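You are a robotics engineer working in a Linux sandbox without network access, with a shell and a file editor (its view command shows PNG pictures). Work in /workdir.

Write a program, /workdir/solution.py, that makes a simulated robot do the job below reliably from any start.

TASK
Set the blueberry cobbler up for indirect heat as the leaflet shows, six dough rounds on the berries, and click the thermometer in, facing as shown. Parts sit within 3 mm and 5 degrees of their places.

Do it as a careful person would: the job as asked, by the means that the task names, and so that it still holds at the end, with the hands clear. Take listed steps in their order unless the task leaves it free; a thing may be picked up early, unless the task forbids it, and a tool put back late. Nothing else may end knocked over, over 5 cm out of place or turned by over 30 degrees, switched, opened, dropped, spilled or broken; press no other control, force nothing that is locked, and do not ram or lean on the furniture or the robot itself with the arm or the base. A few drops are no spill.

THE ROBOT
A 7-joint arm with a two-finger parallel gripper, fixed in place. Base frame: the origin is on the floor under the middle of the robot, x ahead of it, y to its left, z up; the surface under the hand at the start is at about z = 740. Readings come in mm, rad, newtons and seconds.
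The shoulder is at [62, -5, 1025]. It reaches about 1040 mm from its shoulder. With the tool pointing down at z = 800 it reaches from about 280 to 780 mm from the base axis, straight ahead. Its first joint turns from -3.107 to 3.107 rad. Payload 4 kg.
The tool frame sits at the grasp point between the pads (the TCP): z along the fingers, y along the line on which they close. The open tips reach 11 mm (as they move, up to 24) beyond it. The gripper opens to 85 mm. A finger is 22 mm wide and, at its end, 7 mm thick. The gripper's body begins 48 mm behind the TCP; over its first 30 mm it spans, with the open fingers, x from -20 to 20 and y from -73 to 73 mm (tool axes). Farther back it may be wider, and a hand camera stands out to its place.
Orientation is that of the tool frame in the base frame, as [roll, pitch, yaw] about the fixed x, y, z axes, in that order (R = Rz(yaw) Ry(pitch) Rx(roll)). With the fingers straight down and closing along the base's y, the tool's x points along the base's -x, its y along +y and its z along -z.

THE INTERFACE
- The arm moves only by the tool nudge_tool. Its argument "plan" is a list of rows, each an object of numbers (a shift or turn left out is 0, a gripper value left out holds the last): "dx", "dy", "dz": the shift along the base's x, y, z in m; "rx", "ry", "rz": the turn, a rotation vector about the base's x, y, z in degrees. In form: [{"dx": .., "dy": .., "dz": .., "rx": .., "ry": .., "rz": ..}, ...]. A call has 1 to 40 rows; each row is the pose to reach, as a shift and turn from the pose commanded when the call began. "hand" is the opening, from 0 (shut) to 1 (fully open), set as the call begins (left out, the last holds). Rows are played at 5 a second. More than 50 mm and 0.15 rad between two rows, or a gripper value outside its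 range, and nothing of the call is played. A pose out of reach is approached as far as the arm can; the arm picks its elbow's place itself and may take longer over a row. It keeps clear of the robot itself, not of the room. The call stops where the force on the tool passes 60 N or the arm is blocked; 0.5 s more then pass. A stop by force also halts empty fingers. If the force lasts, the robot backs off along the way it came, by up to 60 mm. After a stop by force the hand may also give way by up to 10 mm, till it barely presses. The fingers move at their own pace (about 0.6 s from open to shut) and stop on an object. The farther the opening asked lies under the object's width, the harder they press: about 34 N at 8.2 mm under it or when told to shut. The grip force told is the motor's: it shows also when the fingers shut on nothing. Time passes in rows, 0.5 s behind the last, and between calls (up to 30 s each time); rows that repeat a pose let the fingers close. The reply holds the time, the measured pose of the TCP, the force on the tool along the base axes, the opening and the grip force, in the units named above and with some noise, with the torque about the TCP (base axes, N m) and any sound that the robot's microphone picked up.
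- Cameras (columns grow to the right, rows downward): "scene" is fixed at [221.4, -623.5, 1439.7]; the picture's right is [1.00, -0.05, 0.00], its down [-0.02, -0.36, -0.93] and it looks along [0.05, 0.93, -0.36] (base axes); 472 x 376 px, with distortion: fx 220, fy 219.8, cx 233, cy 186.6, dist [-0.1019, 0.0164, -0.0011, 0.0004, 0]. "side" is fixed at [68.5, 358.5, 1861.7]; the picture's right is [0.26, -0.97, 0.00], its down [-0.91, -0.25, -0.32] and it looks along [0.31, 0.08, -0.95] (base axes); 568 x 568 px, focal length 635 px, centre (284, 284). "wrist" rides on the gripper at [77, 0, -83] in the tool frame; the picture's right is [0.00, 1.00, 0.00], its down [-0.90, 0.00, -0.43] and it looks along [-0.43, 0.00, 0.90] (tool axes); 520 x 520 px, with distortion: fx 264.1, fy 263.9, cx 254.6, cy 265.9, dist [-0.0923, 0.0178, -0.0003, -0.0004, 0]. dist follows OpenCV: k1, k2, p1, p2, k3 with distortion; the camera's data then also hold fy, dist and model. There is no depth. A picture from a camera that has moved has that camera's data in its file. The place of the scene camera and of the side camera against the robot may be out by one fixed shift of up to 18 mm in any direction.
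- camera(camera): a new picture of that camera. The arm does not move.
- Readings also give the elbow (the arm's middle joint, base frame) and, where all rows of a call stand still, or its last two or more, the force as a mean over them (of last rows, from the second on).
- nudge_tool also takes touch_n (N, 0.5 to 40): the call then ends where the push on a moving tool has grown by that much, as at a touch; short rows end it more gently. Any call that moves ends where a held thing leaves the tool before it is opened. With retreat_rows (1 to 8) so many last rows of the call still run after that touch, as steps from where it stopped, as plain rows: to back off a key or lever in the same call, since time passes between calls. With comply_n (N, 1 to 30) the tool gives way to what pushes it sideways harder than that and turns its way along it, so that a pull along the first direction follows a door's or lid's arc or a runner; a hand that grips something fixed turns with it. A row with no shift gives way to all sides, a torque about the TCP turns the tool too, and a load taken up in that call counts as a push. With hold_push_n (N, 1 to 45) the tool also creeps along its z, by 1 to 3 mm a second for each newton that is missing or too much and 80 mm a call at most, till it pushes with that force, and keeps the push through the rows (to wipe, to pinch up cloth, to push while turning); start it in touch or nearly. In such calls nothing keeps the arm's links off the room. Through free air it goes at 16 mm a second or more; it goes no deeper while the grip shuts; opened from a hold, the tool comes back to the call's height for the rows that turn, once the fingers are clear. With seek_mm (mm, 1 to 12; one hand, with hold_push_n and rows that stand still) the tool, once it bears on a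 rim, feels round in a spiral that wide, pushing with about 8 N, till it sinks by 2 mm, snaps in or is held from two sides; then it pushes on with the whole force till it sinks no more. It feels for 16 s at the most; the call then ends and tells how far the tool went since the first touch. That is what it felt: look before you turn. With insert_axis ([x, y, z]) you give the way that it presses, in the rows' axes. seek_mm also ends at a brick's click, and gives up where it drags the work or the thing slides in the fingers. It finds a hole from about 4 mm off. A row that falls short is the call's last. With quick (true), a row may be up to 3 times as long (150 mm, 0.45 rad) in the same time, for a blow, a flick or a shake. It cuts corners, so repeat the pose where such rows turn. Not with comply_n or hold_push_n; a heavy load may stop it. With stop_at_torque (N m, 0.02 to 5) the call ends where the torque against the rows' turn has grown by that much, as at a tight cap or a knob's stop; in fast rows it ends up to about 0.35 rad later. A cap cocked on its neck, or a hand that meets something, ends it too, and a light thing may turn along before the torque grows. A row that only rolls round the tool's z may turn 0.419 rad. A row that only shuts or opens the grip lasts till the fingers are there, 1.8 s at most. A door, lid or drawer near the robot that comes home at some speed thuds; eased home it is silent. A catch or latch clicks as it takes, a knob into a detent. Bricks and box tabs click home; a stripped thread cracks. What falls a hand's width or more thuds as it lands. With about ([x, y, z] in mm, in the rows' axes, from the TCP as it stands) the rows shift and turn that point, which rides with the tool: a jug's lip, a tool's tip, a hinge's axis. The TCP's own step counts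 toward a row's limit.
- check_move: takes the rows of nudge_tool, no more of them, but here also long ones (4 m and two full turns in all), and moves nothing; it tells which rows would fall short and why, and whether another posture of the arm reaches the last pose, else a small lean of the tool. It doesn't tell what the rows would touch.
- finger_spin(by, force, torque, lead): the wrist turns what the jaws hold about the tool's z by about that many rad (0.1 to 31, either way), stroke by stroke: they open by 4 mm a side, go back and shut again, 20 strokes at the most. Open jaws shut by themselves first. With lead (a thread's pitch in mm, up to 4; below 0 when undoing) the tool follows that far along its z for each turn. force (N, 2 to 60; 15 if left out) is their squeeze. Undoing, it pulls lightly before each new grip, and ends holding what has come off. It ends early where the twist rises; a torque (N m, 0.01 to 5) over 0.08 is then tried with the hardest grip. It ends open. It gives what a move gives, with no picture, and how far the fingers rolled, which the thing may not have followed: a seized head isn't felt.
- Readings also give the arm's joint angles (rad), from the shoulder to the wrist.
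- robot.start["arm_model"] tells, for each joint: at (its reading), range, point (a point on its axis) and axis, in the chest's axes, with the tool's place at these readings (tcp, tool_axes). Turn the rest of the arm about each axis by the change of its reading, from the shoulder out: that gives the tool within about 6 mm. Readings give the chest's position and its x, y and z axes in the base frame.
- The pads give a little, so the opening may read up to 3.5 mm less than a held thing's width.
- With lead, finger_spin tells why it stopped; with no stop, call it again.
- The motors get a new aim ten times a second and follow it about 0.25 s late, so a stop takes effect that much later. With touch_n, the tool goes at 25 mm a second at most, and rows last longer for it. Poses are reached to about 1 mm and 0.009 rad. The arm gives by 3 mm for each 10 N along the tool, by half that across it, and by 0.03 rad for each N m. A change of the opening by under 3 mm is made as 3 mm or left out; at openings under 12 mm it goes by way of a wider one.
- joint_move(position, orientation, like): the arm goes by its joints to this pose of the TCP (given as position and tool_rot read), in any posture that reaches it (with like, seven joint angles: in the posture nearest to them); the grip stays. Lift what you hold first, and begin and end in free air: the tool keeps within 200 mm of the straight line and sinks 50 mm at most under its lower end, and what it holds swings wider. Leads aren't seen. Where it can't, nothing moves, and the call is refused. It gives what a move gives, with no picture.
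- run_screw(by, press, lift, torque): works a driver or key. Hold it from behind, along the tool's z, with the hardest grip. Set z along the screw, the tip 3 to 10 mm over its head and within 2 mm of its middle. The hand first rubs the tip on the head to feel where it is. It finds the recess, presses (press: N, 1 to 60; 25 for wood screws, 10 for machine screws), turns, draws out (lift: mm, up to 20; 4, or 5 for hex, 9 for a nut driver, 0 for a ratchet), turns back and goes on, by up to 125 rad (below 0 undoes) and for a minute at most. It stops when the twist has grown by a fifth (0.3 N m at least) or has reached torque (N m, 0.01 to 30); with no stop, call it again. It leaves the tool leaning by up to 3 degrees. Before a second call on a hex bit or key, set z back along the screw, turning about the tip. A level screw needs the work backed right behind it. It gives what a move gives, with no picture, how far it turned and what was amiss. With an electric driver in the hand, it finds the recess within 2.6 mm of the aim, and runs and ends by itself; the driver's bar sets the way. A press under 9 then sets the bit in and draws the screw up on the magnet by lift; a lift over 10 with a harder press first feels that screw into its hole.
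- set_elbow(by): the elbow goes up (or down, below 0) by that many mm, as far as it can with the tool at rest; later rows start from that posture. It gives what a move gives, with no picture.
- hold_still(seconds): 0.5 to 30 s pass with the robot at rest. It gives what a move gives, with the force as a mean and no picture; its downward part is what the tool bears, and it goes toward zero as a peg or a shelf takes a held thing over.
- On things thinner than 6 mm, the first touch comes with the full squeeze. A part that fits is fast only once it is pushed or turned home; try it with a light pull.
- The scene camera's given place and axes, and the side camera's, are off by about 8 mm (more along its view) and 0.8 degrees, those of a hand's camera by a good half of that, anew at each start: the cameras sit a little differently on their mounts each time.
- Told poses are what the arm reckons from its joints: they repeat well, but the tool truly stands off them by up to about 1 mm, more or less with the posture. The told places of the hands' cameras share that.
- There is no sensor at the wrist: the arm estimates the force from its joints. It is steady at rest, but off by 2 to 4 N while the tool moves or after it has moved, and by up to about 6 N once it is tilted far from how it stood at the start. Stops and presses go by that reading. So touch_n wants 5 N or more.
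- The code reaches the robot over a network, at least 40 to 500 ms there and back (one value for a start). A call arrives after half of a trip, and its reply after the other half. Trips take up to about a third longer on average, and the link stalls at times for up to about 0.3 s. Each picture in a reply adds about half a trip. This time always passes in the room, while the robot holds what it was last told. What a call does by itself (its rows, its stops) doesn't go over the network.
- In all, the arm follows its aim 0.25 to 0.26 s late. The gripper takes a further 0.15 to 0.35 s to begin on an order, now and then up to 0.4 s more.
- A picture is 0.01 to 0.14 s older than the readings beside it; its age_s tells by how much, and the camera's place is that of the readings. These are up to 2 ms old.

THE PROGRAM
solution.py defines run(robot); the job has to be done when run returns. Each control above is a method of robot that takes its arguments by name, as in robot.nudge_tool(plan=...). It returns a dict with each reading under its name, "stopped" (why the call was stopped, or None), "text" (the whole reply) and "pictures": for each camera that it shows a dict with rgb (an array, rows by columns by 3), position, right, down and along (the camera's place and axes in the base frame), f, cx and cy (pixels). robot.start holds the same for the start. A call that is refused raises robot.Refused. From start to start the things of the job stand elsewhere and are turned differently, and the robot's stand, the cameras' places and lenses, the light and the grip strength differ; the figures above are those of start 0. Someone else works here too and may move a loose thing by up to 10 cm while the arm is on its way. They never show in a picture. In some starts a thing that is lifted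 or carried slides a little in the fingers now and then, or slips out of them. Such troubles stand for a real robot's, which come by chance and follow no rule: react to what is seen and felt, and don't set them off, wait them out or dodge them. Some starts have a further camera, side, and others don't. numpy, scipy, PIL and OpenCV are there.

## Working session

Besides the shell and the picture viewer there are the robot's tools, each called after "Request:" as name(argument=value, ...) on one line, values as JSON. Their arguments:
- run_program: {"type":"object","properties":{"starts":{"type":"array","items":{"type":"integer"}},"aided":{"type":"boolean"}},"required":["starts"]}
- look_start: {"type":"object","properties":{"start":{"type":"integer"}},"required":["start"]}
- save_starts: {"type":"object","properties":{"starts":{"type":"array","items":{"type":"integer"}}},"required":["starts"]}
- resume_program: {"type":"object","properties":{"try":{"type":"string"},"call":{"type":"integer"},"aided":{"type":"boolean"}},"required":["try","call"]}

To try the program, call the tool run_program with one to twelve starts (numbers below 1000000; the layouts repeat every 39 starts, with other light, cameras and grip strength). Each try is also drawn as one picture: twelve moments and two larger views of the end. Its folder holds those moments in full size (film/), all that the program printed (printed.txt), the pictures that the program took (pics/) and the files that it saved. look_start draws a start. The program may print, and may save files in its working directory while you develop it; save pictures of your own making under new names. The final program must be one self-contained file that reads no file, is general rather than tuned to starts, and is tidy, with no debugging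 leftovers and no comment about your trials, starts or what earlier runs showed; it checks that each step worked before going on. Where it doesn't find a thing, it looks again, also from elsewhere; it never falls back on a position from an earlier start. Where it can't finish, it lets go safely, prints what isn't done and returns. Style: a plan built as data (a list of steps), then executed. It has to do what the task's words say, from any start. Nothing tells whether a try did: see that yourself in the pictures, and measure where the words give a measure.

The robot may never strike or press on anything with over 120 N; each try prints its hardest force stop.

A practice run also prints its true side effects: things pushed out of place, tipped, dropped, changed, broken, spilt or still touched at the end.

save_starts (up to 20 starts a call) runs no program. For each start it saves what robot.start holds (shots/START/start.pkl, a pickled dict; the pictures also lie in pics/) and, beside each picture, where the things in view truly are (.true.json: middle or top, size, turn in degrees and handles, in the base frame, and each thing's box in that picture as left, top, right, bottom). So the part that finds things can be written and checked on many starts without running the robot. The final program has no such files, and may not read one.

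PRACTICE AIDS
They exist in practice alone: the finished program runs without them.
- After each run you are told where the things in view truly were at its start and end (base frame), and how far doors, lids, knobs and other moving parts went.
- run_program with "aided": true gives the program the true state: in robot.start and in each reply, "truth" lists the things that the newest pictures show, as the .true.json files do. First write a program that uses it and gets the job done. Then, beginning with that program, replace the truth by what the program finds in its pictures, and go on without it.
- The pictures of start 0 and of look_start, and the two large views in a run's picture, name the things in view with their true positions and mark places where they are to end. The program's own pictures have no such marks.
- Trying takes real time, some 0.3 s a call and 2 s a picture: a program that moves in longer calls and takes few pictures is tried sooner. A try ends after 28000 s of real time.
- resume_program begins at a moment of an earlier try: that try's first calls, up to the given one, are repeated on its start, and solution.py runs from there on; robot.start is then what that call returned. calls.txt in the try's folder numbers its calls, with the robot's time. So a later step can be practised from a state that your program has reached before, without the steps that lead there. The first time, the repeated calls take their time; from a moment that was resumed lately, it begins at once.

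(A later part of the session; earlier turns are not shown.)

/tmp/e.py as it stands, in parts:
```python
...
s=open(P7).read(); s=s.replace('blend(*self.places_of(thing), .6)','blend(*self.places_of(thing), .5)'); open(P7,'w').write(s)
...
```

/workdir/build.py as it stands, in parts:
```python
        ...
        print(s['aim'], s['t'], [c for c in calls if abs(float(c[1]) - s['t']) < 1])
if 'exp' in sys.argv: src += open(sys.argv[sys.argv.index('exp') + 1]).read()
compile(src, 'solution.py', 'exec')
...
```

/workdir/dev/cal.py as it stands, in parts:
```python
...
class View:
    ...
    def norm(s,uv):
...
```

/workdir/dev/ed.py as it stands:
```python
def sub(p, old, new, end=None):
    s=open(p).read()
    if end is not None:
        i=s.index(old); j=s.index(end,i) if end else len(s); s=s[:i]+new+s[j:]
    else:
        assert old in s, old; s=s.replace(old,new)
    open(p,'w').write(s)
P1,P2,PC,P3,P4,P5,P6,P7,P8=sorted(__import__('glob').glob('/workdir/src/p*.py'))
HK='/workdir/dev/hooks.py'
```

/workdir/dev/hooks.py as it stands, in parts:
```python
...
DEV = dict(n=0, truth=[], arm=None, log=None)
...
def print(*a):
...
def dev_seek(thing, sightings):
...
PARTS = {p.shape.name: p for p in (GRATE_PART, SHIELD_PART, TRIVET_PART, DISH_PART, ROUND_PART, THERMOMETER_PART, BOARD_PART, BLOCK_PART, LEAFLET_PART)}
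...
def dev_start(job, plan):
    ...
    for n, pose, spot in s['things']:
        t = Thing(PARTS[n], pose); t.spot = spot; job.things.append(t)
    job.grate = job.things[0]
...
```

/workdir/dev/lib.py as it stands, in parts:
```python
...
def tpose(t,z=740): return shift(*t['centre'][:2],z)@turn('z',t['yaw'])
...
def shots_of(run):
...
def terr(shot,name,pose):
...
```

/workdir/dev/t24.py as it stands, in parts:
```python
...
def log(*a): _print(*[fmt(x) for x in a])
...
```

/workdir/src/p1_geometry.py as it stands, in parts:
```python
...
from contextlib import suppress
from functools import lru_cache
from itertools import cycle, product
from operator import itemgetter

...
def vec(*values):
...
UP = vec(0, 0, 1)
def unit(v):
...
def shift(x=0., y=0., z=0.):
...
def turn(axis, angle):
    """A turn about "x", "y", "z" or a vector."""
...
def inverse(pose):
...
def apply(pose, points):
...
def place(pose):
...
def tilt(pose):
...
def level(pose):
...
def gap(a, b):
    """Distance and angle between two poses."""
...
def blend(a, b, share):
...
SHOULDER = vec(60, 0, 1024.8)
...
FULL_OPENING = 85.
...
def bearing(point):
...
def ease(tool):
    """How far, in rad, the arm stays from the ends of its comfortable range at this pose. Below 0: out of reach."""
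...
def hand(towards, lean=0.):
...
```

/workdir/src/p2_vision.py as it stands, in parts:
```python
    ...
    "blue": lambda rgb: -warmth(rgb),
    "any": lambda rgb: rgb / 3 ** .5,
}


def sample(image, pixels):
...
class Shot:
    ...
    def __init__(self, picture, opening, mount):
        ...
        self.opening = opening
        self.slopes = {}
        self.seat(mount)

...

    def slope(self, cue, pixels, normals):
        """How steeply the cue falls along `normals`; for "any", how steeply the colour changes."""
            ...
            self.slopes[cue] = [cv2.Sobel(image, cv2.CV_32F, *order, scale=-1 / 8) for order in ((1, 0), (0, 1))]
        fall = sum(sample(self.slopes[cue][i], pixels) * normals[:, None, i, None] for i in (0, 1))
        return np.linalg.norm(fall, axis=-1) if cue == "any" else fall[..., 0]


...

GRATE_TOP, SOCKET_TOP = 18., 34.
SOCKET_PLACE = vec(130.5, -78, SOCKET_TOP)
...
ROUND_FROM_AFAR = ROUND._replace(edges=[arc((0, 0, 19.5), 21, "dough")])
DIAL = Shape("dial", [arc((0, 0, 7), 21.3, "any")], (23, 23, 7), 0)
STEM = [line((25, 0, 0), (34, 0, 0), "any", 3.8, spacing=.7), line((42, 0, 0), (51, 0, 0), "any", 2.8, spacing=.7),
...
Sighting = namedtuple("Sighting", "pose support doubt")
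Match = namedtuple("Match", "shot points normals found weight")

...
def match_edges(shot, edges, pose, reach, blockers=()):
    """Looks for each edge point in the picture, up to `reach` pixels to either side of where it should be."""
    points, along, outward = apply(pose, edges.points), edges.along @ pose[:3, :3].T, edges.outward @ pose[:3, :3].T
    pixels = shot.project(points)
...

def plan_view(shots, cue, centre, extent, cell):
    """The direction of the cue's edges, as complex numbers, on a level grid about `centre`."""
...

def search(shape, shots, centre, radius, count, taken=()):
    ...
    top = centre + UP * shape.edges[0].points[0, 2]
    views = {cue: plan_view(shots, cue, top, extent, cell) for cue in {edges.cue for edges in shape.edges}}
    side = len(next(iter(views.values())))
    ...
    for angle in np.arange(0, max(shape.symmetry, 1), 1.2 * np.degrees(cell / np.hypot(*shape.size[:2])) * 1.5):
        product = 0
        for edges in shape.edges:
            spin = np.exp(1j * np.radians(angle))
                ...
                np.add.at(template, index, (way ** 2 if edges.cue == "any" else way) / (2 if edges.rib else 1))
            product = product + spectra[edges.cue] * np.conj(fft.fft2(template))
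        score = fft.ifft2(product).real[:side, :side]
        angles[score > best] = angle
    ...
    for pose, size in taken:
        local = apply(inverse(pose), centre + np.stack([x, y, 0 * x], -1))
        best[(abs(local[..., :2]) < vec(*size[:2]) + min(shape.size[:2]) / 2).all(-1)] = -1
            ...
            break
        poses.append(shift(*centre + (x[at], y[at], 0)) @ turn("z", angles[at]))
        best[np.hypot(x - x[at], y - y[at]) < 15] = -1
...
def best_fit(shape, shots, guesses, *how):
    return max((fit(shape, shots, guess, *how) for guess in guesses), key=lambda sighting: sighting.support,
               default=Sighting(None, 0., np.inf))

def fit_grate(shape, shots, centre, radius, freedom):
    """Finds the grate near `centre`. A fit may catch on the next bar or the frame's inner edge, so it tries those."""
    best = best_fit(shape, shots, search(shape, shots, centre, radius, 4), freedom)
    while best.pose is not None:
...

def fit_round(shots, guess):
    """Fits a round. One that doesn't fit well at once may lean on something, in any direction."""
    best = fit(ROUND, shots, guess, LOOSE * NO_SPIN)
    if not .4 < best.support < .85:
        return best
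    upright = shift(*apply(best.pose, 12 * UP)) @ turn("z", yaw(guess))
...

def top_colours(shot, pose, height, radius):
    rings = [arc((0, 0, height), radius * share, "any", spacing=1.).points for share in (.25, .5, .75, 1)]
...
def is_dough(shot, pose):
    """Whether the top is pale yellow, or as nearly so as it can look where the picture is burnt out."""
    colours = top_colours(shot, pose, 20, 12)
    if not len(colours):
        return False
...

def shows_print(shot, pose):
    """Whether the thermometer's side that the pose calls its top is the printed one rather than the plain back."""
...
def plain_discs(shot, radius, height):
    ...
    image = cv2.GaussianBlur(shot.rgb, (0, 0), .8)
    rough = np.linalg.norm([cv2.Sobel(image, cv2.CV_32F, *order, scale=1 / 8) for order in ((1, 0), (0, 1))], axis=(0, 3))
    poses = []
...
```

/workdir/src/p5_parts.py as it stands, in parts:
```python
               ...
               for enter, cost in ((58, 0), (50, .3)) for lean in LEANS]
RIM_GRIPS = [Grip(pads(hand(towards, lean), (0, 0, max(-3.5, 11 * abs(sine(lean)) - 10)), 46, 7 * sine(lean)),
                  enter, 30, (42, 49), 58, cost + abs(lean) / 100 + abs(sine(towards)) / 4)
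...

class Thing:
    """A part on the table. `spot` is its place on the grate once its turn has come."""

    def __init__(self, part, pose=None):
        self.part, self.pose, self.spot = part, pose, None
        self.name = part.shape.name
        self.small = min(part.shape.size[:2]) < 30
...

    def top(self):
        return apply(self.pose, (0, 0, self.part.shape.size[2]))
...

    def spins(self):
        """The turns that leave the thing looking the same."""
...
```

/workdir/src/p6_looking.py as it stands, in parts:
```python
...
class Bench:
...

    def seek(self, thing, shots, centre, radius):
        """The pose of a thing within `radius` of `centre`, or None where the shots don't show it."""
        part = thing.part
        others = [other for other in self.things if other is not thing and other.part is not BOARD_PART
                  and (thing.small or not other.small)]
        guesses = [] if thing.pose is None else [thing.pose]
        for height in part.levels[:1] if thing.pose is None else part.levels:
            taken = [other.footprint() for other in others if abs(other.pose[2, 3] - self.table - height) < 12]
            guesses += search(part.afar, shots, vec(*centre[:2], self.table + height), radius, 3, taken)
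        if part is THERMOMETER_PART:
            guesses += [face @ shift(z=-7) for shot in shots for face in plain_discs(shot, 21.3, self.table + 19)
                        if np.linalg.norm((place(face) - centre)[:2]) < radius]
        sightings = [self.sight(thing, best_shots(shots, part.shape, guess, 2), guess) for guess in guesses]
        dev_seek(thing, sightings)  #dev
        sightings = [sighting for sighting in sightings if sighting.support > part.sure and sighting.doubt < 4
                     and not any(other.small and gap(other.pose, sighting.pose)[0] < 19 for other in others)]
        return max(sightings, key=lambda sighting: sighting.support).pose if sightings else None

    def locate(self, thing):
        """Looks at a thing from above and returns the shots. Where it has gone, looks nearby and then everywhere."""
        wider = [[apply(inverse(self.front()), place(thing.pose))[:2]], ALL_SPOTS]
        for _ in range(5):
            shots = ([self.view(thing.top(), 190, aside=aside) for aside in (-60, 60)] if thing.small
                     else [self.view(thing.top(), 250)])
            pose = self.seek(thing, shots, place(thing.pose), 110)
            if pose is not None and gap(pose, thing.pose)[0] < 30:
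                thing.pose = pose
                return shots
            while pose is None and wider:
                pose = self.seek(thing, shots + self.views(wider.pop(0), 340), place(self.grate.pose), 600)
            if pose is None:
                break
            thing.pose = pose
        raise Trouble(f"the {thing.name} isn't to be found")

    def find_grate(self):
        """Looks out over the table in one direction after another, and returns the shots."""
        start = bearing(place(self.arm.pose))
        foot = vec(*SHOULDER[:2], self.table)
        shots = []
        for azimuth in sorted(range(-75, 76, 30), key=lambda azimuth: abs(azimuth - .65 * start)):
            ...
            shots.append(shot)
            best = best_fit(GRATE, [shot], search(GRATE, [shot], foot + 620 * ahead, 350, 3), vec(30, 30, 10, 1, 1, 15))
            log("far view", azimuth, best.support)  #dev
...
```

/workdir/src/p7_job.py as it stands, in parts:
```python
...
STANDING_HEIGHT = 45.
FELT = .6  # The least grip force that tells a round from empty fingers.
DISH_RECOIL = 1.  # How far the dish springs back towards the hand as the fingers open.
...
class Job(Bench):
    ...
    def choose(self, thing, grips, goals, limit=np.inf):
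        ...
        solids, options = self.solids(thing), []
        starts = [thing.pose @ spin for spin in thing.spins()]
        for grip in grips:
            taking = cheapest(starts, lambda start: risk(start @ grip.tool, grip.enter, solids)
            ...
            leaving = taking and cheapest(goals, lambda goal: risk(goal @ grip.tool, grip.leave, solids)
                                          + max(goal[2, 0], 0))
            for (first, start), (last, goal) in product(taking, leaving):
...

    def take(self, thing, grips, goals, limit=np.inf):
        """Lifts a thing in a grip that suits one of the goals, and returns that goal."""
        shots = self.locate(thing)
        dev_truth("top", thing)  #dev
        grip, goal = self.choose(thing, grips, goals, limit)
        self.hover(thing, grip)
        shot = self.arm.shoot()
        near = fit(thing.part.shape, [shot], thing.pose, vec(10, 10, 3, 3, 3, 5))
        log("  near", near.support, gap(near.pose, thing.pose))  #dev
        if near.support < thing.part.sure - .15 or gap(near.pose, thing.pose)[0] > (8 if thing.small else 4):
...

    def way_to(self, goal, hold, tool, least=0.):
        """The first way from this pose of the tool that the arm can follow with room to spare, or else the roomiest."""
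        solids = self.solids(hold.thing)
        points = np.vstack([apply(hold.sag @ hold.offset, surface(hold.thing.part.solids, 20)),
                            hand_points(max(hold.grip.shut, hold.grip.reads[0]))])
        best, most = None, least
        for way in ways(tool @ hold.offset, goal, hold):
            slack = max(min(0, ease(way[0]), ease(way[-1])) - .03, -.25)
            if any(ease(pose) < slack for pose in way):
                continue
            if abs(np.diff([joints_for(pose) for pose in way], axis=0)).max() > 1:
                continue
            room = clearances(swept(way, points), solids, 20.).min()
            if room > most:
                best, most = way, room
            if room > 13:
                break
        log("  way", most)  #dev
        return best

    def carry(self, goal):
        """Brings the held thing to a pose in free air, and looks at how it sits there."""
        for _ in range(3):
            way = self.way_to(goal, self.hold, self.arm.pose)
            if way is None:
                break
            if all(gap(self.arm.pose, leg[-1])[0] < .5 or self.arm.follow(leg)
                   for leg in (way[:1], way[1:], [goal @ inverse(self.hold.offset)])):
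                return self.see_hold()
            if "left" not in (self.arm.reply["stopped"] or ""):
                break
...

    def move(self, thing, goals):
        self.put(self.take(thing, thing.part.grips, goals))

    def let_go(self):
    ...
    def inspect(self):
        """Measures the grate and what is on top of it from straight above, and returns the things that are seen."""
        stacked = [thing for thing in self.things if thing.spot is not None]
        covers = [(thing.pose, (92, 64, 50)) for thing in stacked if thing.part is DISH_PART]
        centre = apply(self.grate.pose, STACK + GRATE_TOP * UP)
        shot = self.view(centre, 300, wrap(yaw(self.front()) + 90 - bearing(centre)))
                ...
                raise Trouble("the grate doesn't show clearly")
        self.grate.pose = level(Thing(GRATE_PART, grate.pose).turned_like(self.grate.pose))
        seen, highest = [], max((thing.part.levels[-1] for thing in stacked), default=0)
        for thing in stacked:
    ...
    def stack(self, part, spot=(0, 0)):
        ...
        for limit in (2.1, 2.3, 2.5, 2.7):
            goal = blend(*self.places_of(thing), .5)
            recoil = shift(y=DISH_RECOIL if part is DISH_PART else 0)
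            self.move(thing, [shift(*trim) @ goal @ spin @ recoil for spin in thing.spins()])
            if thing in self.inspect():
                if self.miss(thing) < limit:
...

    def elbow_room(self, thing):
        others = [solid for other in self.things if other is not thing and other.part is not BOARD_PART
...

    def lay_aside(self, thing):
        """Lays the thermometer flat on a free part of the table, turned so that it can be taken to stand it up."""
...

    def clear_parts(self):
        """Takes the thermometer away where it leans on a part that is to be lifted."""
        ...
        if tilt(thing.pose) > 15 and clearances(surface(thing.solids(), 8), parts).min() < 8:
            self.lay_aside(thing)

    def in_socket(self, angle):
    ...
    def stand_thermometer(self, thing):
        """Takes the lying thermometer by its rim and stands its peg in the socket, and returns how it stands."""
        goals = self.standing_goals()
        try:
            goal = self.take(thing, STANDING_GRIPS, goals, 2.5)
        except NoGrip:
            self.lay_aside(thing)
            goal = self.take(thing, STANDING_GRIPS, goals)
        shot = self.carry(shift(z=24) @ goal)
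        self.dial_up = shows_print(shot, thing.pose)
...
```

View /workdir/dev/v2.png

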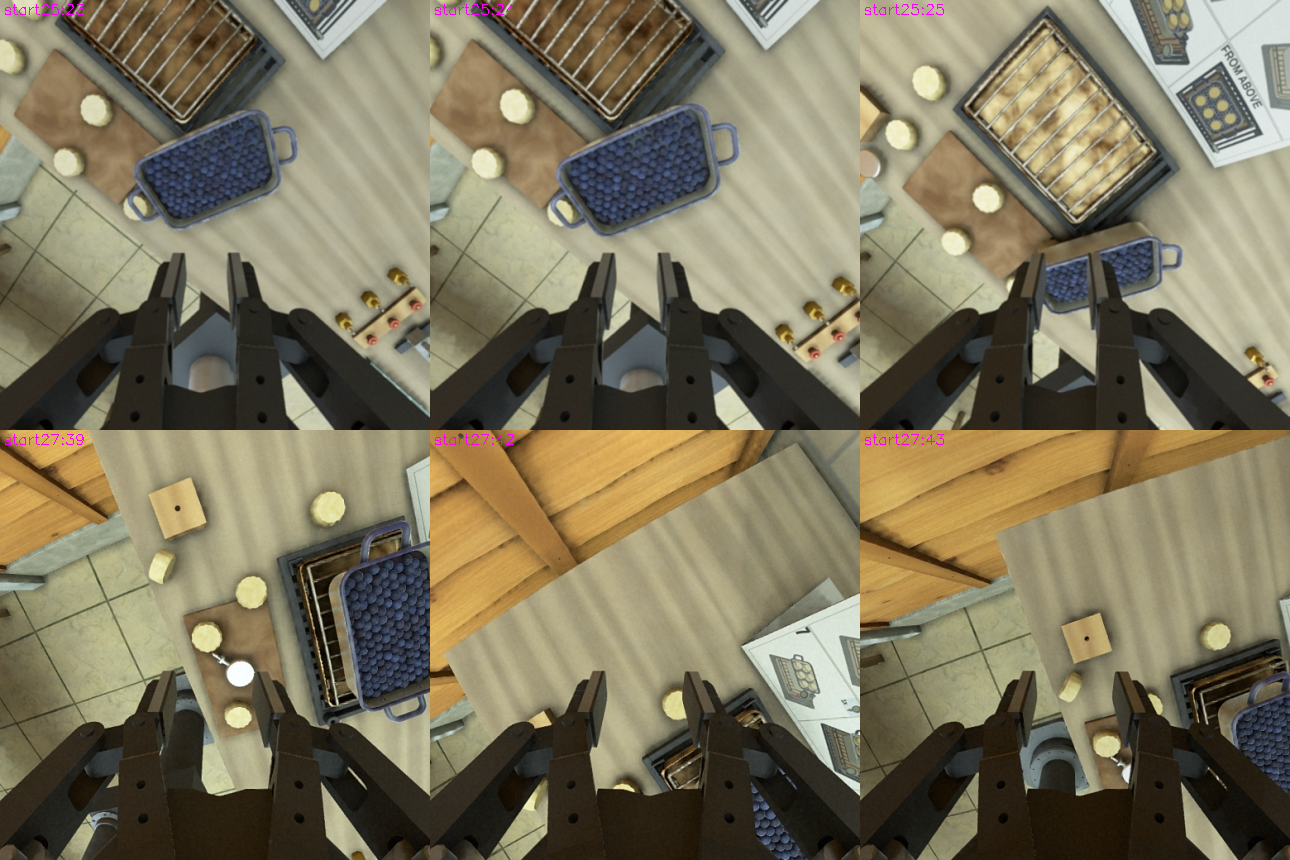

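```bash
cd /workdir && cp -r src dev/src_ctx6_start && cat > dev/x.py <<'E'
exec(open('/workdir/dev/ed.py').read())
# search on any plane
sub(P2,'def plan_view(','''def plan_view(shots, cue, plane, extent, cell):
    """The direction of the cue's edges, as complex numbers, on a grid in the x and y of the pose `plane`."""
    ticks = np.arange(-extent, extent, cell)
    grid = apply(plane, np.stack([*np.meshgrid(ticks, ticks), np.zeros((len(ticks),) * 2)], -1))
    total, weights = 0, 1e-9
    for shot in shots:
        pixels = shot.project(grid)
        image = cv2.GaussianBlur(sample(shot.cue(cue), pixels), (0, 0), .6)
        fall = -(cv2.Sobel(image, cv2.CV_32F, 1, 0) + 1j * cv2.Sobel(image, cv2.CV_32F, 0, 1)) / 8
        if cue == "any":
            fall = (fall ** 2).sum(-1)
        sharpness = apply(inverse(plane), shot.eye)[2] * 300 ** 2 / np.linalg.norm(grid - shot.eye, axis=-1) ** 3
        weight = shot.shows(pixels) * sharpness ** 2
        total = total + weight * fall / (abs(fall) + (16 if cue == "any" else 4))
        weights = weights + weight
    return total / weights


def search(shape, shots, plane, radius, count, taken=()):
    """The likeliest poses of a shape that lies on a plane, within `radius` of the origin of the pose `plane`, and not
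    in one of the `taken` places, given as (pose, size)."""
    cell = 3. if max(shape.size) > 80 else 2.
    extent = radius + np.hypot(*shape.size[:2]) + 10
    top = plane @ shift(z=shape.edges[0].points[0, 2])
''','    views = {cue: plan_view')
sub(P2,'local = apply(inverse(pose), centre + np.stack([x, y, 0 * x], -1))','local = apply(inverse(pose) @ plane, np.stack([x, y, 0 * x], -1))')
sub(P2,'poses.append(shift(*centre + (x[at], y[at], 0)) @ turn("z", angles[at]))','poses.append(plane @ shift(x[at], y[at]) @ turn("z", angles[at]))')
sub(P2,'search(shape, shots, centre, radius, 4)','search(shape, shots, shift(*centre), radius, 4)')
sub(P2,'''        product = 0
''','''        overlap = 0
''')
sub(P2,'product = product + spectra','overlap = overlap + spectra')
sub(P2,'fft.ifft2(product)','fft.ifft2(overlap)')
sub(P2,'    def slope(self, cue','''    def cue(self, name):
        if name not in self.cues:
            self.cues[name] = cv2.GaussianBlur(CUES[name](self.rgb), (0, 0), .6)
        return self.cues[name]

    def slope(self, cue, pixels, normals):
        """How steeply the cue falls along `normals`; for "any", how steeply the colour changes."""
        if cue not in self.slopes:
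            self.slopes[cue] = [cv2.Sobel(self.cue(cue), cv2.CV_32F, *order, scale=-1 / 8) for order in AXES]
''','        fall = sum(sample(self.slopes')
sub(P2,'self.slopes = {}','self.cues, self.slopes = {}, {}')
sub(P2,'''rgb / 3 ** .5,
}
''','''rgb / 3 ** .5,
}
AXES = (1, 0), (0, 1)
''')
sub(P2,'for order in ((1, 0), (0, 1))], axis=(0, 3))','for order in AXES], axis=(0, 3))')
sub(P6,'search(part.afar, shots, vec(*centre[:2], self.table + height), radius, 3, taken)','search(part.afar, shots, shift(*centre[:2], self.table + height), radius, 3, taken)')
sub(P6,'search(GRATE, [shot], foot + 620 * ahead, 350, 3)','search(GRATE, [shot], shift(*foot + 620 * ahead), 350, 3)')
# silhouette
sub(P2,'''GRATE_TOP, SOCKET_TOP =''','''def silhouette(cloud, cue, eye):
    """The edges that a convex cloud of points shows to the eye."""
    sight = unit(cloud.mean(0) - eye)
    flat = unit(cloud - eye) @ np.linalg.svd(sight[None])[2][1:].T
    ring = np.roll(cv2.convexHull(flat.astype(np.float32), returnPoints=False)[:, 0], 1)
    ring = np.r_[ring, ring[0]]
    run = np.r_[0, np.cumsum(np.linalg.norm(np.diff(flat[ring], axis=0), axis=1))]
    points = np.stack([np.interp(np.linspace(0, run[-1], 61)[1:], run, values) for values in cloud[ring].T], 1)
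    along = unit(np.roll(points, 1, 0) - np.roll(points, -1, 0))
    return Edges(points, along, unit(points - cloud.mean(0)), cue, 0, ALWAYS)


GRATE_TOP, SOCKET_TOP =''')
sub(P2,'''DIAL = Shape(''','''ROUND_BODY = np.vstack([arc((0, 0, z), radius, "dough").points for z, radius in ((-9.7, 20.6), (0, 22.3), (9.7, 20.6))])
TUMBLED_ROUND = ROUND._replace(edges=[partial(silhouette, ROUND_BODY, "dough")])
ROUND_ON_EDGE = Shape("round on its edge", [outline(11, 22, 0, 5, "dough")], (11, 22, 0), 180)
DIAL = Shape(''')
sub(P2,'''    points, along, outward = apply(pose, edges.points)''','''    if callable(edges):
        edges = edges(apply(inverse(pose), shot.eye))
    points, along, outward = apply(pose, edges.points)''')
sub(P1,'import lru_cache','import lru_cache, partial')
E
python3 dev/x.py && cat > dev/t52.py <<'E'
exec(open('/workdir/dev/lib.py').read())
def planes(centre, heights, slopes):
    for h in heights:
        for slope in slopes:
            for az in np.linspace(0,360,max(1,int(slope/2)),endpoint=False):
                yield shift(*centre[:2],740+h)@turn(turn('z',az)[:3,0],slope)
S=shots_of('038_start25')
t=time.time(); res=[]
for ns in ([23],[23,24,25]):
  sh=[S[n] for n in ns]; res=[]; t=time.time()
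  for pl in planes(vec(340,-300,0),(15,35,55),(0,12,24)):
    for g in search(DISH,sh,pl,110,1):
        res.append(fit(DISH,sh,g,LOOSE,8.))
  res.sort(key=lambda s:-s.support); print(time.time()-t,len(res))
  for r in res[:6]: print(round(r.support,2),terr(S[23],'dish',r.pose))
S=shots_of('038_start27')
for ns in ([39,40],):
  sh=[S[n] for n in ns]; res=[]; t=time.time()
  for h in (12,22,32):
    for g in search(ROUND_ON_EDGE,sh,shift(290,600,740+h),110,3):
      for a in (50,90,130):
        res.append(fit(TUMBLED_ROUND,sh,g@turn('y',a),vec(10,10,10,20,20,.01),6.))
  res.sort(key=lambda s:-s.support); print(time.time()-t,len(res))
  for r in res[:16]: print(round(r.support,2),place(r.pose),tilt(r.pose))
E
python3 dev/t52.py
```

```text
5.501043319702148 57
0.91 [ 1.2 -0.1  2.1 -0.3 25.5 25. ]
0.51 [ 4.3  1.1  3.   1.3 19.8 25. ]
0.51 [ 4.4  0.1  3.1  0.5 17.5 25. ]
0.5 [ -4.4 -13.5 -11.2  -6.9  25.5  25. ]
0.49 [ 3.4 -2.4  2.3 -1.3 15.8 25. ]
0.49 [ 3.4 -2.3  2.1 -1.2 15.6 25. ]
7.4576427936553955 57
0.85 [ 1.  -0.2  2.  -0.3 25.5 25. ]
0.85 [ 1.  -0.2  2.1 -0.3 25.6 25. ]
0.84 [ 1.1 -0.1  2.2 -0.4 25.6 25. ]
0.7 [ 1.3 -0.6  1.7 -0.5 24.2 25. ]
0.64 [ 2.  -0.6  3.3 -0.5 23.8 25. ]
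0.42 [ 5.4 -1.7  9.4 -1.7 17.4 25. ]
0.3984076976776123 27
0.92 [385.03 547.2  757.14] 40.19299489037528
0.88 [302.16 507.8  758.78] 160.28616312548834
0.88 [302.31 507.75 758.39] 49.05945744164196
0.87 [384.36 547.7  758.07] 64.20110428889178
0.81 [384.32 547.44 760.2 ] 143.50591631654174
0.78 [301.96 507.12 759.08] 65.85324997107448
0.77 [278.89 621.49 763.63] 92.94101587436813
0.76 [278.37 622.05 763.48] 90.2119595999783
0.75 [278.95 621.42 763.78] 93.23699066038988
0.75 [278.96 621.38 763.59] 93.4667431082831
0.7 [279.94 620.5  763.74] 99.09064604067757
0.58 [277.77 622.9  765.76] 63.364650140265255
0.57 [277.64 623.17 764.54] 63.16041086120591
0.56 [277.55 623.39 763.53] 62.97158414099677
0.51 [344.4  695.27 753.4 ] 79.51528815959107
0.5 [344.49 679.27 752.78] 79.86117920290893
```

```bash
cd /workdir && cat > dev/x.py <<'E'
exec(open('/workdir/dev/ed.py').read())
sub(P2,'ROUND_BODY = ','''ROUND_BODY = np.vstack([arc((0, 0, z), radius, "dough").points for z, radius in ((.3, 20.6), (10, 22.3), (19.7, 20.6))])
STEEP_ROUND = ROUND._replace(edges=[partial(silhouette, ROUND_BODY, "dough")])
ROUND_ON_EDGE = Shape("round on its edge", [outline(11, 22, 0, 5, "dough")], (11, 22, 0), 180)
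STEEP = 40.  # The tilt from which a round is known by its silhouette alone.
UPSIDE_DOWN = shift(z=20) @ turn("x", 180)
''','DIAL = Shape(')
sub(P2,'''def fit_round(shots, guess):
    """Fits a round. One that doesn't fit well at once may lean on something, in any direction."""
''','''def fit_round(shots, guess):
    """Fits a round. One that doesn't fit well at once may lean on something, in any direction."""
    if tilt(guess) > STEEP:
        return fit(STEEP_ROUND, shots, guess, vec(10, 10, 10, 20, 20, .01), pivot=guess @ shift(z=10))
''')
sub(P2,'def top_colours(','''def tumbled(shape, shots, foot, radius):
    """Likely poses of a large part that has fallen and may lean on something, near a point on the table."""
    sightings = []
    for height, slope in product((15, 35, 55, 75), (0, 12, 24, 36)):
        for angle in np.linspace(0, 360, max(slope // 2, 1), endpoint=False):
            plane = shift(*foot + height * UP) @ turn(turn("z", angle)[:3, 0], slope)
            sightings += [fit(shape, shots, guess, LOOSE, 8.) for guess in search(shape, shots[:1], plane, radius, 1)]
    sightings.sort(key=lambda sighting: -sighting.support)
    return [fit(shape, shots, sighting.pose, LOOSE, 12.).pose for sighting in sightings[:10]]


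def tumbled_rounds(shots, foot, radius, heights):
    """Likely poses of a round that has fallen and may stand on its edge or lean on something."""
    poses = []
    for plane in (shift(*foot + height * UP) for height in heights):
        poses += [middle @ turn("y", angle) for middle in search(ROUND_ON_EDGE, shots, plane, radius, 8)
                  for angle in (60, 90, -60)]
        poses += [top @ shift(z=19.5) for top in search(ROUND_FROM_AFAR, shots, plane @ shift(z=-19.5), radius, 8)]
    poses = [pose @ shift(z=-10) for pose in poses]
    return [pose for pose in poses if any(is_dough(shot, pose) for shot in shots)]


def top_colours(''')
sub(P2,'''    colours = top_colours(shot, pose, 20, 12)
''','''    colours = top_colours(shot, shift(*apply(pose, 10 * UP)), 10 * pose[2, 2], 12)
''')
sub(P2,'def shows_print(','''def holds_berries(shot, pose):
    colours = top_colours(shot, pose, 34, 40)
    return len(colours) > 0 and np.median(warmth(colours)) < -10


def shows_print(''')
E
python3 dev/x.py; cat > dev/t53.py <<'E'
exec(open('/workdir/dev/lib.py').read())
for run in sorted(glob.glob('/workdir/runs/03[3-8]_start*')):
    run=run.split('/')[-1]
    try: S=shots_of(run)
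    except Exception: continue
    w=[];v=[]
    for n,s in S.items():
        for t in s.truth:
            if 'dish' in t['name']:
                c=top_colours(s,tpose(t,t['centre'][2]-26),34,40)
                if len(c)>100: w.append((np.median(warmth(c)),np.percentile(warmth(c),20),n))
            if 'shield' in t['name'] and n<20:
                c=top_colours(s,tpose(t,t['centre'][2]-26),34,40)
                if len(c)>100: v.append(np.percentile(warmth(c),20))
    w=np.array(w); e=w[w[:,2]<22]
    print(run,'dish empty med',e[:,0].max().round(),'p20 all',w[:,1].max().round(),np.percentile(w[:,1],80).round(),'shield p20',np.min(v).round())
E
python3 dev/t53.py
```

```text
033_start10 dish empty med -11.0 p20 all 35.0 -3.0 shield p20 15.0
033_start13 dish empty med -13.0 p20 all 30.0 -2.0 shield p20 14.0
033_start14 dish empty med -20.0 p20 all 29.0 -18.0 shield p20 21.0
033_start4 dish empty med -14.0 p20 all 34.0 -2.0 shield p20 16.0
033_start6 dish empty med -28.0 p20 all 19.0 -18.0 shield p20 4.0
033_start7 dish empty med -18.0 p20 all 29.0 -4.0 shield p20 2.0
033_start8 dish empty med -20.0 p20 all 26.0 -12.0 shield p20 13.0
033_start9 dish empty med -14.0 p20 all 33.0 -8.0 shield p20 23.0
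034_start6 dish empty med 17.0 p20 all -10.0 -27.0 shield p20 -32.0
035_start8 dish empty med -20.0 p20 all -27.0 -28.0 shield p20 -29.0
036_start16 dish empty med -27.0 p20 all 23.0 -23.0 shield p20 15.0
036_start17 dish empty med -16.0 p20 all 31.0 -12.0 shield p20 27.0
036_start18 dish empty med -14.0 p20 all 33.0 -8.0 shield p20 62.0
036_start19 dish empty med -27.0 p20 all -32.0 -32.0 shield p20 32.0
036_start21 dish empty med -25.0 p20 all 23.0 -18.0 shield p20 3.0
036_start22 dish empty med -21.0 p20 all 27.0 -16.0 shield p20 14.0
036_start23 dish empty med -13.0 p20 all 2.0 -16.0 shield p20 20.0
036_start24 dish empty med -27.0 p20 all 13.0 -21.0 shield p20 14.0
037_start24 dish empty med 16.0 p20 all 15.0 9.0 shield p20 -17.0
038_start25 dish empty med -27.0 p20 all -24.0 -33.0 shield p20 7.0
038_start26 dish empty med -25.0 p20 all 18.0 -12.0 shield p20 6.0
038_start27 dish empty med -24.0 p20 all -29.0 -32.0 shield p20 8.0
038_start28 dish empty med -11.0 p20 all 31.0 -1.0 shield p20 7.0
038_start29 dish empty med -12.0 p20 all 29.0 -4.0 shield p20 19.0
038_start30 dish empty med -16.0 p20 all 31.0 -10.0 shield p20 12.0
038_start31 dish empty med -6.0 p20 all 37.0 -2.0 shield p20 16.0
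038_start33 dish empty med -30.0 p20 all 18.0 -21.0 shield p20 11.0
```

```bash
cd /workdir && cat > dev/x.py <<'E'
exec(open('/workdir/dev/ed.py').read())
sub(P2,'def holds_berries(','','def shows_print(')
sub(P5,'RIM_GRIPS = ','''STEEP_GRIPS = [grip._replace(tool=shift(z=10) @ hand(0, lean) @ shift(z=6 - fingertip(42)), cost=grip.cost + lean / 100)
               for grip in ROUND_GRIPS[::len(LEANS)] for lean in (25, 38, 50, 62, 75)]
RIM_GRIPS = ''')
sub(P5,'class Thing:','''class Thing:
    """A part on the table. `home` is where it was found, `spot` its place on the grate once its turn has come."""

    def __init__(self, part, pose=None):
        self.part, self.pose, self.home, self.spot = part, pose, None, None
''','        self.name = ')
sub(P5,'''    def spins(self):''','''    def steep(self):
        """Whether the thing leans so far that it has to be laid flat before it can be put in its place."""
        return tilt(self.pose) > (STEEP if self.small else 6)

    def shape(self):
        return STEEP_ROUND if self.part is ROUND_PART and self.steep() else self.part.shape

    def spins(self):''')
sub(P6,'''                thing.pose = pose
                self.things.append(thing)''','''                thing.pose = thing.home = pose
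                self.things.append(thing)''')
sub(P6,'    def seek(self','''    def seek(self, thing, shots, centre, radius):
        """The pose of a thing within `radius` of `centre`, or None where the shots don't show it. A thing that was seen
        before and now doesn't show well as lying flat may have fallen."""
        part, foot, close = thing.part, vec(*centre[:2], self.table), radius < 200
        others = [other for other in self.things if other is not thing and other.part is not BOARD_PART
                  and (thing.small or not other.small)]

        def best_of(guesses):
            sightings = [self.sight(thing, best_shots(shots, part.shape, guess, 2), guess) for guess in guesses]
            dev_seek(thing, sightings)  #dev
            return max((sighting for sighting in sightings if sighting.doubt < 4 and not any(
                other.small and np.linalg.norm(other.middle() - Thing(part, sighting.pose).middle()) < 19 for other in others)),
                key=attrgetter("support"), default=UNSEEN)

        guesses = [] if thing.pose is None else [thing.pose]
        for height in part.levels[:1] if thing.pose is None else part.levels:
            taken = [other.footprint() for other in others if abs(other.pose[2, 3] - self.table - height) < 12]
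            guesses += search(part.afar, shots, shift(*foot + height * UP), radius, 3, taken)
        if part is THERMOMETER_PART:
            guesses += [face @ shift(z=-7) for shot in shots for face in plain_discs(shot, 21.3, self.table + 19)
                        if np.linalg.norm((place(face) - centre)[:2]) < radius]
        best = best_of(guesses)
        if thing.pose is not None and best.support < .75:
            fallen = UNSEEN
            if part is ROUND_PART:
                fallen = best_of(tumbled_rounds(shots, foot, radius, range(22, 123, 10) if close else [22]))
            elif close and not thing.small:
                fallen = best_of(tumbled(part.shape, shots, foot, radius))
            if fallen.support > best.support + .05:
                best = fallen
        return best.pose if best.support > part.sure else None

    def locate(self, thing):
        """Looks at a thing from above and returns the shots. Where it has gone, looks nearby and then everywhere."""
        wider = [[apply(inverse(self.front()), place(thing.pose))[:2]], ALL_SPOTS]
        for _ in range(5):
            asides = (-60, 60) if thing.small or thing.steep() else (0,)
            shots = [self.view(thing.top(), 190 if thing.small else 250, aside=aside) for aside in asides]
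            before, pose = thing.pose, self.seek(thing, shots, place(thing.pose), 110)
            if pose is not None:
                thing.pose = pose
                if gap(pose, before)[0] < 30 and (len(shots) > 1 or not thing.steep()):
                    return shots
            while pose is None and wider:
                pose = self.seek(thing, shots + self.views(wider.pop(0), 340), place(self.grate.pose), 600)
            if pose is None:
                break
            thing.pose = pose
        raise Trouble(f"the {thing.name} isn't to be found")

''','    def find_grate')
sub(P5,'''    def top(self):''','''    def middle(self):
        return apply(self.pose, place(self.part.solids[0].pose))

    def top(self):''')
sub(P2,'''Match = namedtuple(''','''UNSEEN = Sighting(None, 0., np.inf)
Match = namedtuple(''')
sub(P2,'''key=lambda sighting: sighting.support,
               default=Sighting(None, 0., np.inf))''','key=attrgetter("support"), default=UNSEEN)')
sub(P2,'sightings.sort(key=lambda sighting: -sighting.support)','sightings.sort(key=attrgetter("support"), reverse=True)')
sub(P1,'import itemgetter','import attrgetter, itemgetter')
sub(P2,'''        return fit(STEEP_ROUND, shots, guess, vec(10, 10, 10, 20, 20, .01), pivot=guess @ shift(z=10))
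''','''        steep = fit(STEEP_ROUND, shots, guess, vec(10, 10, 10, 20, 20, .01), pivot=guess @ shift(z=10))
        return steep if tilt(steep.pose) < 90 else steep._replace(pose=steep.pose @ UPSIDE_DOWN)
''')
# job
sub(P7,'''        starts = [thing.pose @ spin for spin in thing.spins()]
''','''        sides = [np.eye(4), UPSIDE_DOWN] if thing.shape() is STEEP_ROUND else [np.eye(4)]
        starts = [thing.pose @ side @ spin for side in sides for spin in thing.spins()]
''')
sub(P7,'+ max(goal[2, 0], 0))','+ sine(tilt(goal)))')
sub(P7,'''    def take(self, thing, grips, goals, limit=np.inf):
        """Lifts a thing in a grip that suits one of the goals, and returns that goal."""
        shots = self.locate(thing)
''','''    def take(self, thing, shots, grips, goals, limit=np.inf):
        """Lifts a thing, just seen in the shots, in a grip that suits one of the goals, and returns that goal."""
''')
sub(P7,'near = fit(thing.part.shape, [shot]','near = fit(thing.shape(), [shot]')
sub(P7,'''    def move(self, thing, goals):
        self.put(self.take(thing, thing.part.grips, goals))
''','''    def free_places(self, thing):
        """Poses for a small thing on free parts of the table, those first where it can best be taken again."""
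        solids = self.solids(thing)
        centre = vec(*place(self.grate.pose)[:2], self.table + thing.part.levels[0])
        spots = [centre + (x, y, 0) for x in range(-560, 561, 35) for y in range(-560, 561, 35)]
        spots = [spot for spot in spots if cv2.pointPolygonTest(self.area, tuple(spot[:2]), True) > 35]
        spots.sort(key=lambda spot: abs(np.linalg.norm(spot - SHOULDER) - 650) / 20 - clearances(spot, solids[1:], 80.).min())
        angles, grip = ((range(-90, 91, 30), STANDING_GRIPS[0]) if thing.part is THERMOMETER_PART
                        else (range(0, 360, 30), STEEP_GRIPS[1]))
        poses = [shift(*spot) @ turn("z", bearing(spot) + angle) for spot in spots[:24] for angle in angles]
        body = surface(thing.part.solids, 12)
        poses = [pose for pose in poses if clearances(apply(pose, body), solids[1:]).min() > 10]
        return sorted(poses, key=lambda pose: risk(pose @ grip.tool, grip.enter, solids))

    def lay_aside(self, thing, shots):
        """Lays a thing that lies awkwardly flat on the table. A small one may be let go tipped up, to drop flat."""
        grips, goals = thing.part.grips, [thing.home @ spin for spin in thing.spins()]
        if thing.small:
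            tips, count = ((0, -12, -24), 14) if thing.part is THERMOMETER_PART else ((0, 18, 36), 60)
            goals = [shift(z=23 * abs(sine(tip))) @ pose @ turn("y", tip)
                     for pose in self.free_places(thing)[:count] for tip in tips]
        if thing.shape() is STEEP_ROUND:
            grips = STEEP_GRIPS
        self.put(self.take(thing, shots, grips, goals))
''')
sub(P7,'    def lay_aside(self, thing):','','    def clear_parts')
sub(P7,'''< 8:
            self.lay_aside(thing)''','''< 8:
            self.lay_aside(thing, self.locate(thing))''')
sub(P7,'''        goals = self.standing_goals()
        try:
            goal = self.take(thing, STANDING_GRIPS, goals, 2.5)
        except NoGrip:
            self.lay_aside(thing)
            goal = self.take(thing, STANDING_GRIPS, goals)
''','''        goals, shots = self.standing_goals(), self.locate(thing)
        try:
            goal = self.take(thing, shots, STANDING_GRIPS, goals, 3.5)
        except NoGrip:
            self.lay_aside(thing, shots)
            goal = self.take(thing, self.locate(thing), STANDING_GRIPS, goals)
''')
sub(P7,'''            goal = blend(*self.places_of(thing), .5)
            recoil''','''            shots = self.locate(thing)
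            if thing.steep():
                self.lay_aside(thing, shots)
                self.check_bearer(thing)
                shots = self.locate(thing)
            goal = blend(*self.places_of(thing), .5)
            recoil''')
sub(P7,'''            self.move(thing, [shift(*trim) @ goal @ spin @ recoil for spin in thing.spins()])
''','''            goals = [shift(*trim) @ goal @ spin @ recoil for spin in thing.spins()]
            self.put(self.take(thing, shots, part.grips, goals))
''')
sub(P7,'''    def elbow_room(''','''    def check_bearer(self, thing):
        """Puts right the part that is to bear a thing, should the thing have knocked it in falling."""
        seen = self.inspect()
        for bearer in self.all_of(BEARERS.get(thing.name)):
            if not thing.small and (bearer not in seen or self.miss(bearer) > 2.7):
                self.stack(bearer.part)

    def elbow_room(''')
sub(P7,'''        stacked = [thing for thing in self.things if thing.spot is not None]
''','''        stacked = [thing for thing in self.things
                   if thing.spot is not None and gap(thing.pose, self.places_of(thing)[0])[0] < 30]
''')
sub(P7,'''        self.grate.pose = level(Thing(GRATE_PART, grate.pose).turned_like(self.grate.pose))
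''','''        before, self.grate.pose = self.grate.pose, level(Thing(GRATE_PART, grate.pose).turned_like(self.grate.pose))
        if gap(before, self.grate.pose)[0] > 2.5:
            for thing in stacked:
                thing.pose = self.grate.pose @ inverse(before) @ thing.pose
''')
# low carry
sub(P7,'    def way_to(self','''    def way_to(self, goal, hold, tool, least=0.):
        """The first way from this pose of the tool that the arm can follow with room to spare, or else the roomiest.
        It climbs as late as it can."""
        solids = self.solids(hold.thing)
        points = np.vstack([apply(hold.sag @ hold.offset, surface(hold.thing.part.solids, 20)),
                            hand_points(max(hold.grip.shut, hold.grip.reads[0]))])

        def room_along(way):
            slack = max(min(0, ease(way[0]), ease(way[-1])) - .03, -.25)
            if any(ease(pose) < slack for pose in way) or abs(np.diff(list(map(joints_for, way)), axis=0)).max() > 1:
                return -np.inf
            return clearances(swept(way, points), solids, 20.).min()

        best, most = None, least
        for way in ways(tool @ hold.offset, goal, hold):
            room = room_along(way)
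            if room > most:
                best, most = way, room
            if room > ROOMY:
                break
        log("  way", most)  #dev
        if most > ROOMY:
            climb = (best[0] @ hold.offset)[2, 3] - (tool @ hold.offset)[2, 3]
            for done in range(24, 7, -2):
                way = [shift(z=-climb * np.clip((done - k) / 8, 0, 1)) @ pose for k, pose in enumerate(best)]
                if room_along(way) > ROOMY:
                    return way
        return best

''','    def carry(')
sub(P7,'FELT = .6','ROOMY = 13.\nFELT = .6')
# dev: injection
sub(P7,'''            if way is None:
                break
''','''            if way is None:
                break
            dev_drop(self, way)  #dev
''')
open(HK,'a').write('''DROPS = {}
def dev_drop(job, way):
    """DROPS: name -> how many of its carries are cut short by opening the fingers."""
    h = job.hold; arm = job.arm
    rng = DEV.setdefault('rng', np.random.default_rng(int(abs(job.grate.pose[0, 3]) * 1000) + DROPS.get('seed', 0)))
    done = DEV.setdefault('dropped', set())
    if id(h.thing) in done or rng.random() > DROPS.get(h.thing.name, 0): return
    done.add(id(h.thing)); k = int(rng.integers(2, 25))
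    arm.follow(way[:1]); arm.follow(way[1:k])
    arm.nudge(way[k:k + 2], hand=min(arm.opening + 14, 85) / FULL_OPENING)
    arm.nudge([arm.pose] * 3, hand=min(arm.opening + 6, 85) / FULL_OPENING)
    log('  DROP', h.thing.name, k, place(arm.pose @ h.offset) - (0, 0, job.table))
    job.give_up_hold()
''')
sub(HK,"t = Thing(PARTS[n], pose); t.spot = spot;","t = Thing(PARTS[n], pose); t.spot = spot; t.home = pose;")
sub('/workdir/build.py',"if 'exp' in sys.argv:","if 'drops' in sys.argv: src += 'DROPS = %s\\n' % sys.argv[sys.argv.index('drops') + 1]\nif 'exp' in sys.argv:")
E
python3 dev/x.py && python3 build.py drops '{"dough round":1,"trivet":1,"heat shield":1,"thermometer":1,"dish":1}' && cat dev/rep.py dev/t24.py; pgrep -af t51
```

```text
"""rep.py RUNPREFIX [-v]: compact report of runs"""
import glob,sys,re,pickle,numpy as np,os
np.set_printoptions(precision=1,suppress=True,linewidth=200)
for d in sorted(glob.glob('/workdir/runs/'+sys.argv[1]+'*')):
    if not os.path.exists(d+'/log.txt'): print(d,'no log'); continue
    L=open(d+'/log.txt').read().splitlines(); print('#####',d[14:],L[-2][:60] if len(L)>1 else '')
    step=''; RS=[]
    for l in L:
        show=False
        if l.startswith('=='): step=l[3:28]; moves=0; continue
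        m=re.search(r'err \[(.*?)\]',l); e=np.array(m.group(1).split(),float) if m else None
        if l.startswith('  shut') and 33<float(l.split()[1])<44: RS.append(l.split()[1][:-1]+'/'+l.split()[2][:-1])
        if l.startswith('!!') and 'Done' not in l or re.search('nudge|lost|elbow|refused|poke',l) and 'snap' not in l and not ('nudge' in l and ('thermo' in step and 'changed' in l or 'dough' in step and 'row 3: the held' in l)): show=True
        if ' hold ' in l and ('True' in l or 'None' in l or (e is not None and abs(e).max()>3)): show=True
        if re.search(r'#\d+ near',l) and e is not None and abs(e).max()>2: show=True
        if ' sits ' in l and float(l.split('miss ')[1].split()[0])>2.1: show=True
        if '  grip ' in l and (max(map(float,l.split('(')[1].strip(')').split()))>1.5): show=True
        if ' down ' in l and abs(float(l.split()[3]))>1.7: show=True
        if '  way ' in l and float(l.split()[-1])<10: show=True
        if '  tip ' in l and float(l.split(']')[0].split()[-1])>-7.1: show=True
        if 'snap' in l: print('  snap',l.split('(')[3][:-1])
        if show: print(step[4:].ljust(20),l.strip()[:150])

    print('  rounds',*RS)
    f=open(d+'/shots.pkl','rb')
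    while True:
        try: last=pickle.load(f)
        except EOFError: break
    T=last['truth']; g=[t for t in T if 'baking' in t['name']]
    if g:
        g=g[0]; a=np.radians(g['yaw']); R=np.array([[np.cos(a),np.sin(a)],[-np.sin(a),np.cos(a)]]); out=[]
        for t in T:
            p=R@(np.array(t['centre'])-g['centre'])[:2]+(14,0); k=t['name'].split()[-1]
            if k=='round': p=p-(np.clip(np.round(p[0]/56),-1,1)*56,np.sign(p[1])*28)
            elif k=='thermometer': p=p-(144.5,-78)
            elif k not in('shield','trivet','dish'): continue
            out.append('%s %.1f z%d'%(k[:3],np.hypot(*p),t['centre'][2])+('' if k=='round' else ' a%d'%((t['yaw']-g['yaw']+(180 if k[1]=='h' and k[0]=='t' else 90))%(360 if k=='thermometer' else 180)-(180 if k=='thermometer' else 90)))+(' TILT%d'%t['tilt'] if t['tilt']>1 else ''))
        print('  END',' | '.join(out))
import pickle,glob,sys
src=''.join(open(f).read() for f in sorted(glob.glob('/workdir/src/p*.py')))+open('/workdir/dev/hooks.py').read()
exec(src)
def log(*a): _print(*[fmt(x) for x in a])
def job_of(run,aim):
    f=open(f'/workdir/runs/{run}/states.pkl','rb')
    while True:
        s=pickle.load(f)
        if aim in s['aim']: break
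    global RESUME; RESUME=pickle.dumps(s)
    class R: start=pickle.load(open('/workdir/shots/0/start.pkl','rb'))
    j=Job(R); dev_start(j,PLAN); return j
if __name__=='__main__':
    j=job_of('020_start35','thermometer'); th,=j.all_of(THERMOMETER_PART); S=j.solids(th)
    for g in STANDING_GRIPS:
        for a in range(0,360,15):
            tool=j.in_socket(a)@g.tool; gaps=clearances(apply(tool,hand_points(g.leave)),S,25.)
            _print(a,round(ease(tool),2),round(ease(backed(tool,60)),2),joints_for(tool).round(1),gaps.min().round(1),gaps.argmin(),len(S))
        break
```

```bash
cd /workdir && kill 9568; grep -c . dev/t51.out; grep TROUBLE dev/t51.out | cut -c1-200
```

```text
61
3 aside th55:1.1 TROUBLE there is no way to take the thermometer at [ 207. -586.  757.] r 604 yaw-bearing -90 room 60
20 TROUBLE there is no way to take the trivet at [ 754. -279.  740.] r 748 yaw-bearing -170 room 55
34 aside th45J40:1.1 TROUBLE there is no way to take the thermometer at [591. 110. 757.] r 542 yaw-bearing -90 room 60
52 TROUBLE there is no way to take the thermometer at [ 861. -239.  748.] r 835 yaw-bearing 121 room 2
57 TROUBLE there is no way to take the heat shield at [519. 814. 740.] r 934 yaw-bearing 113 room 15
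```

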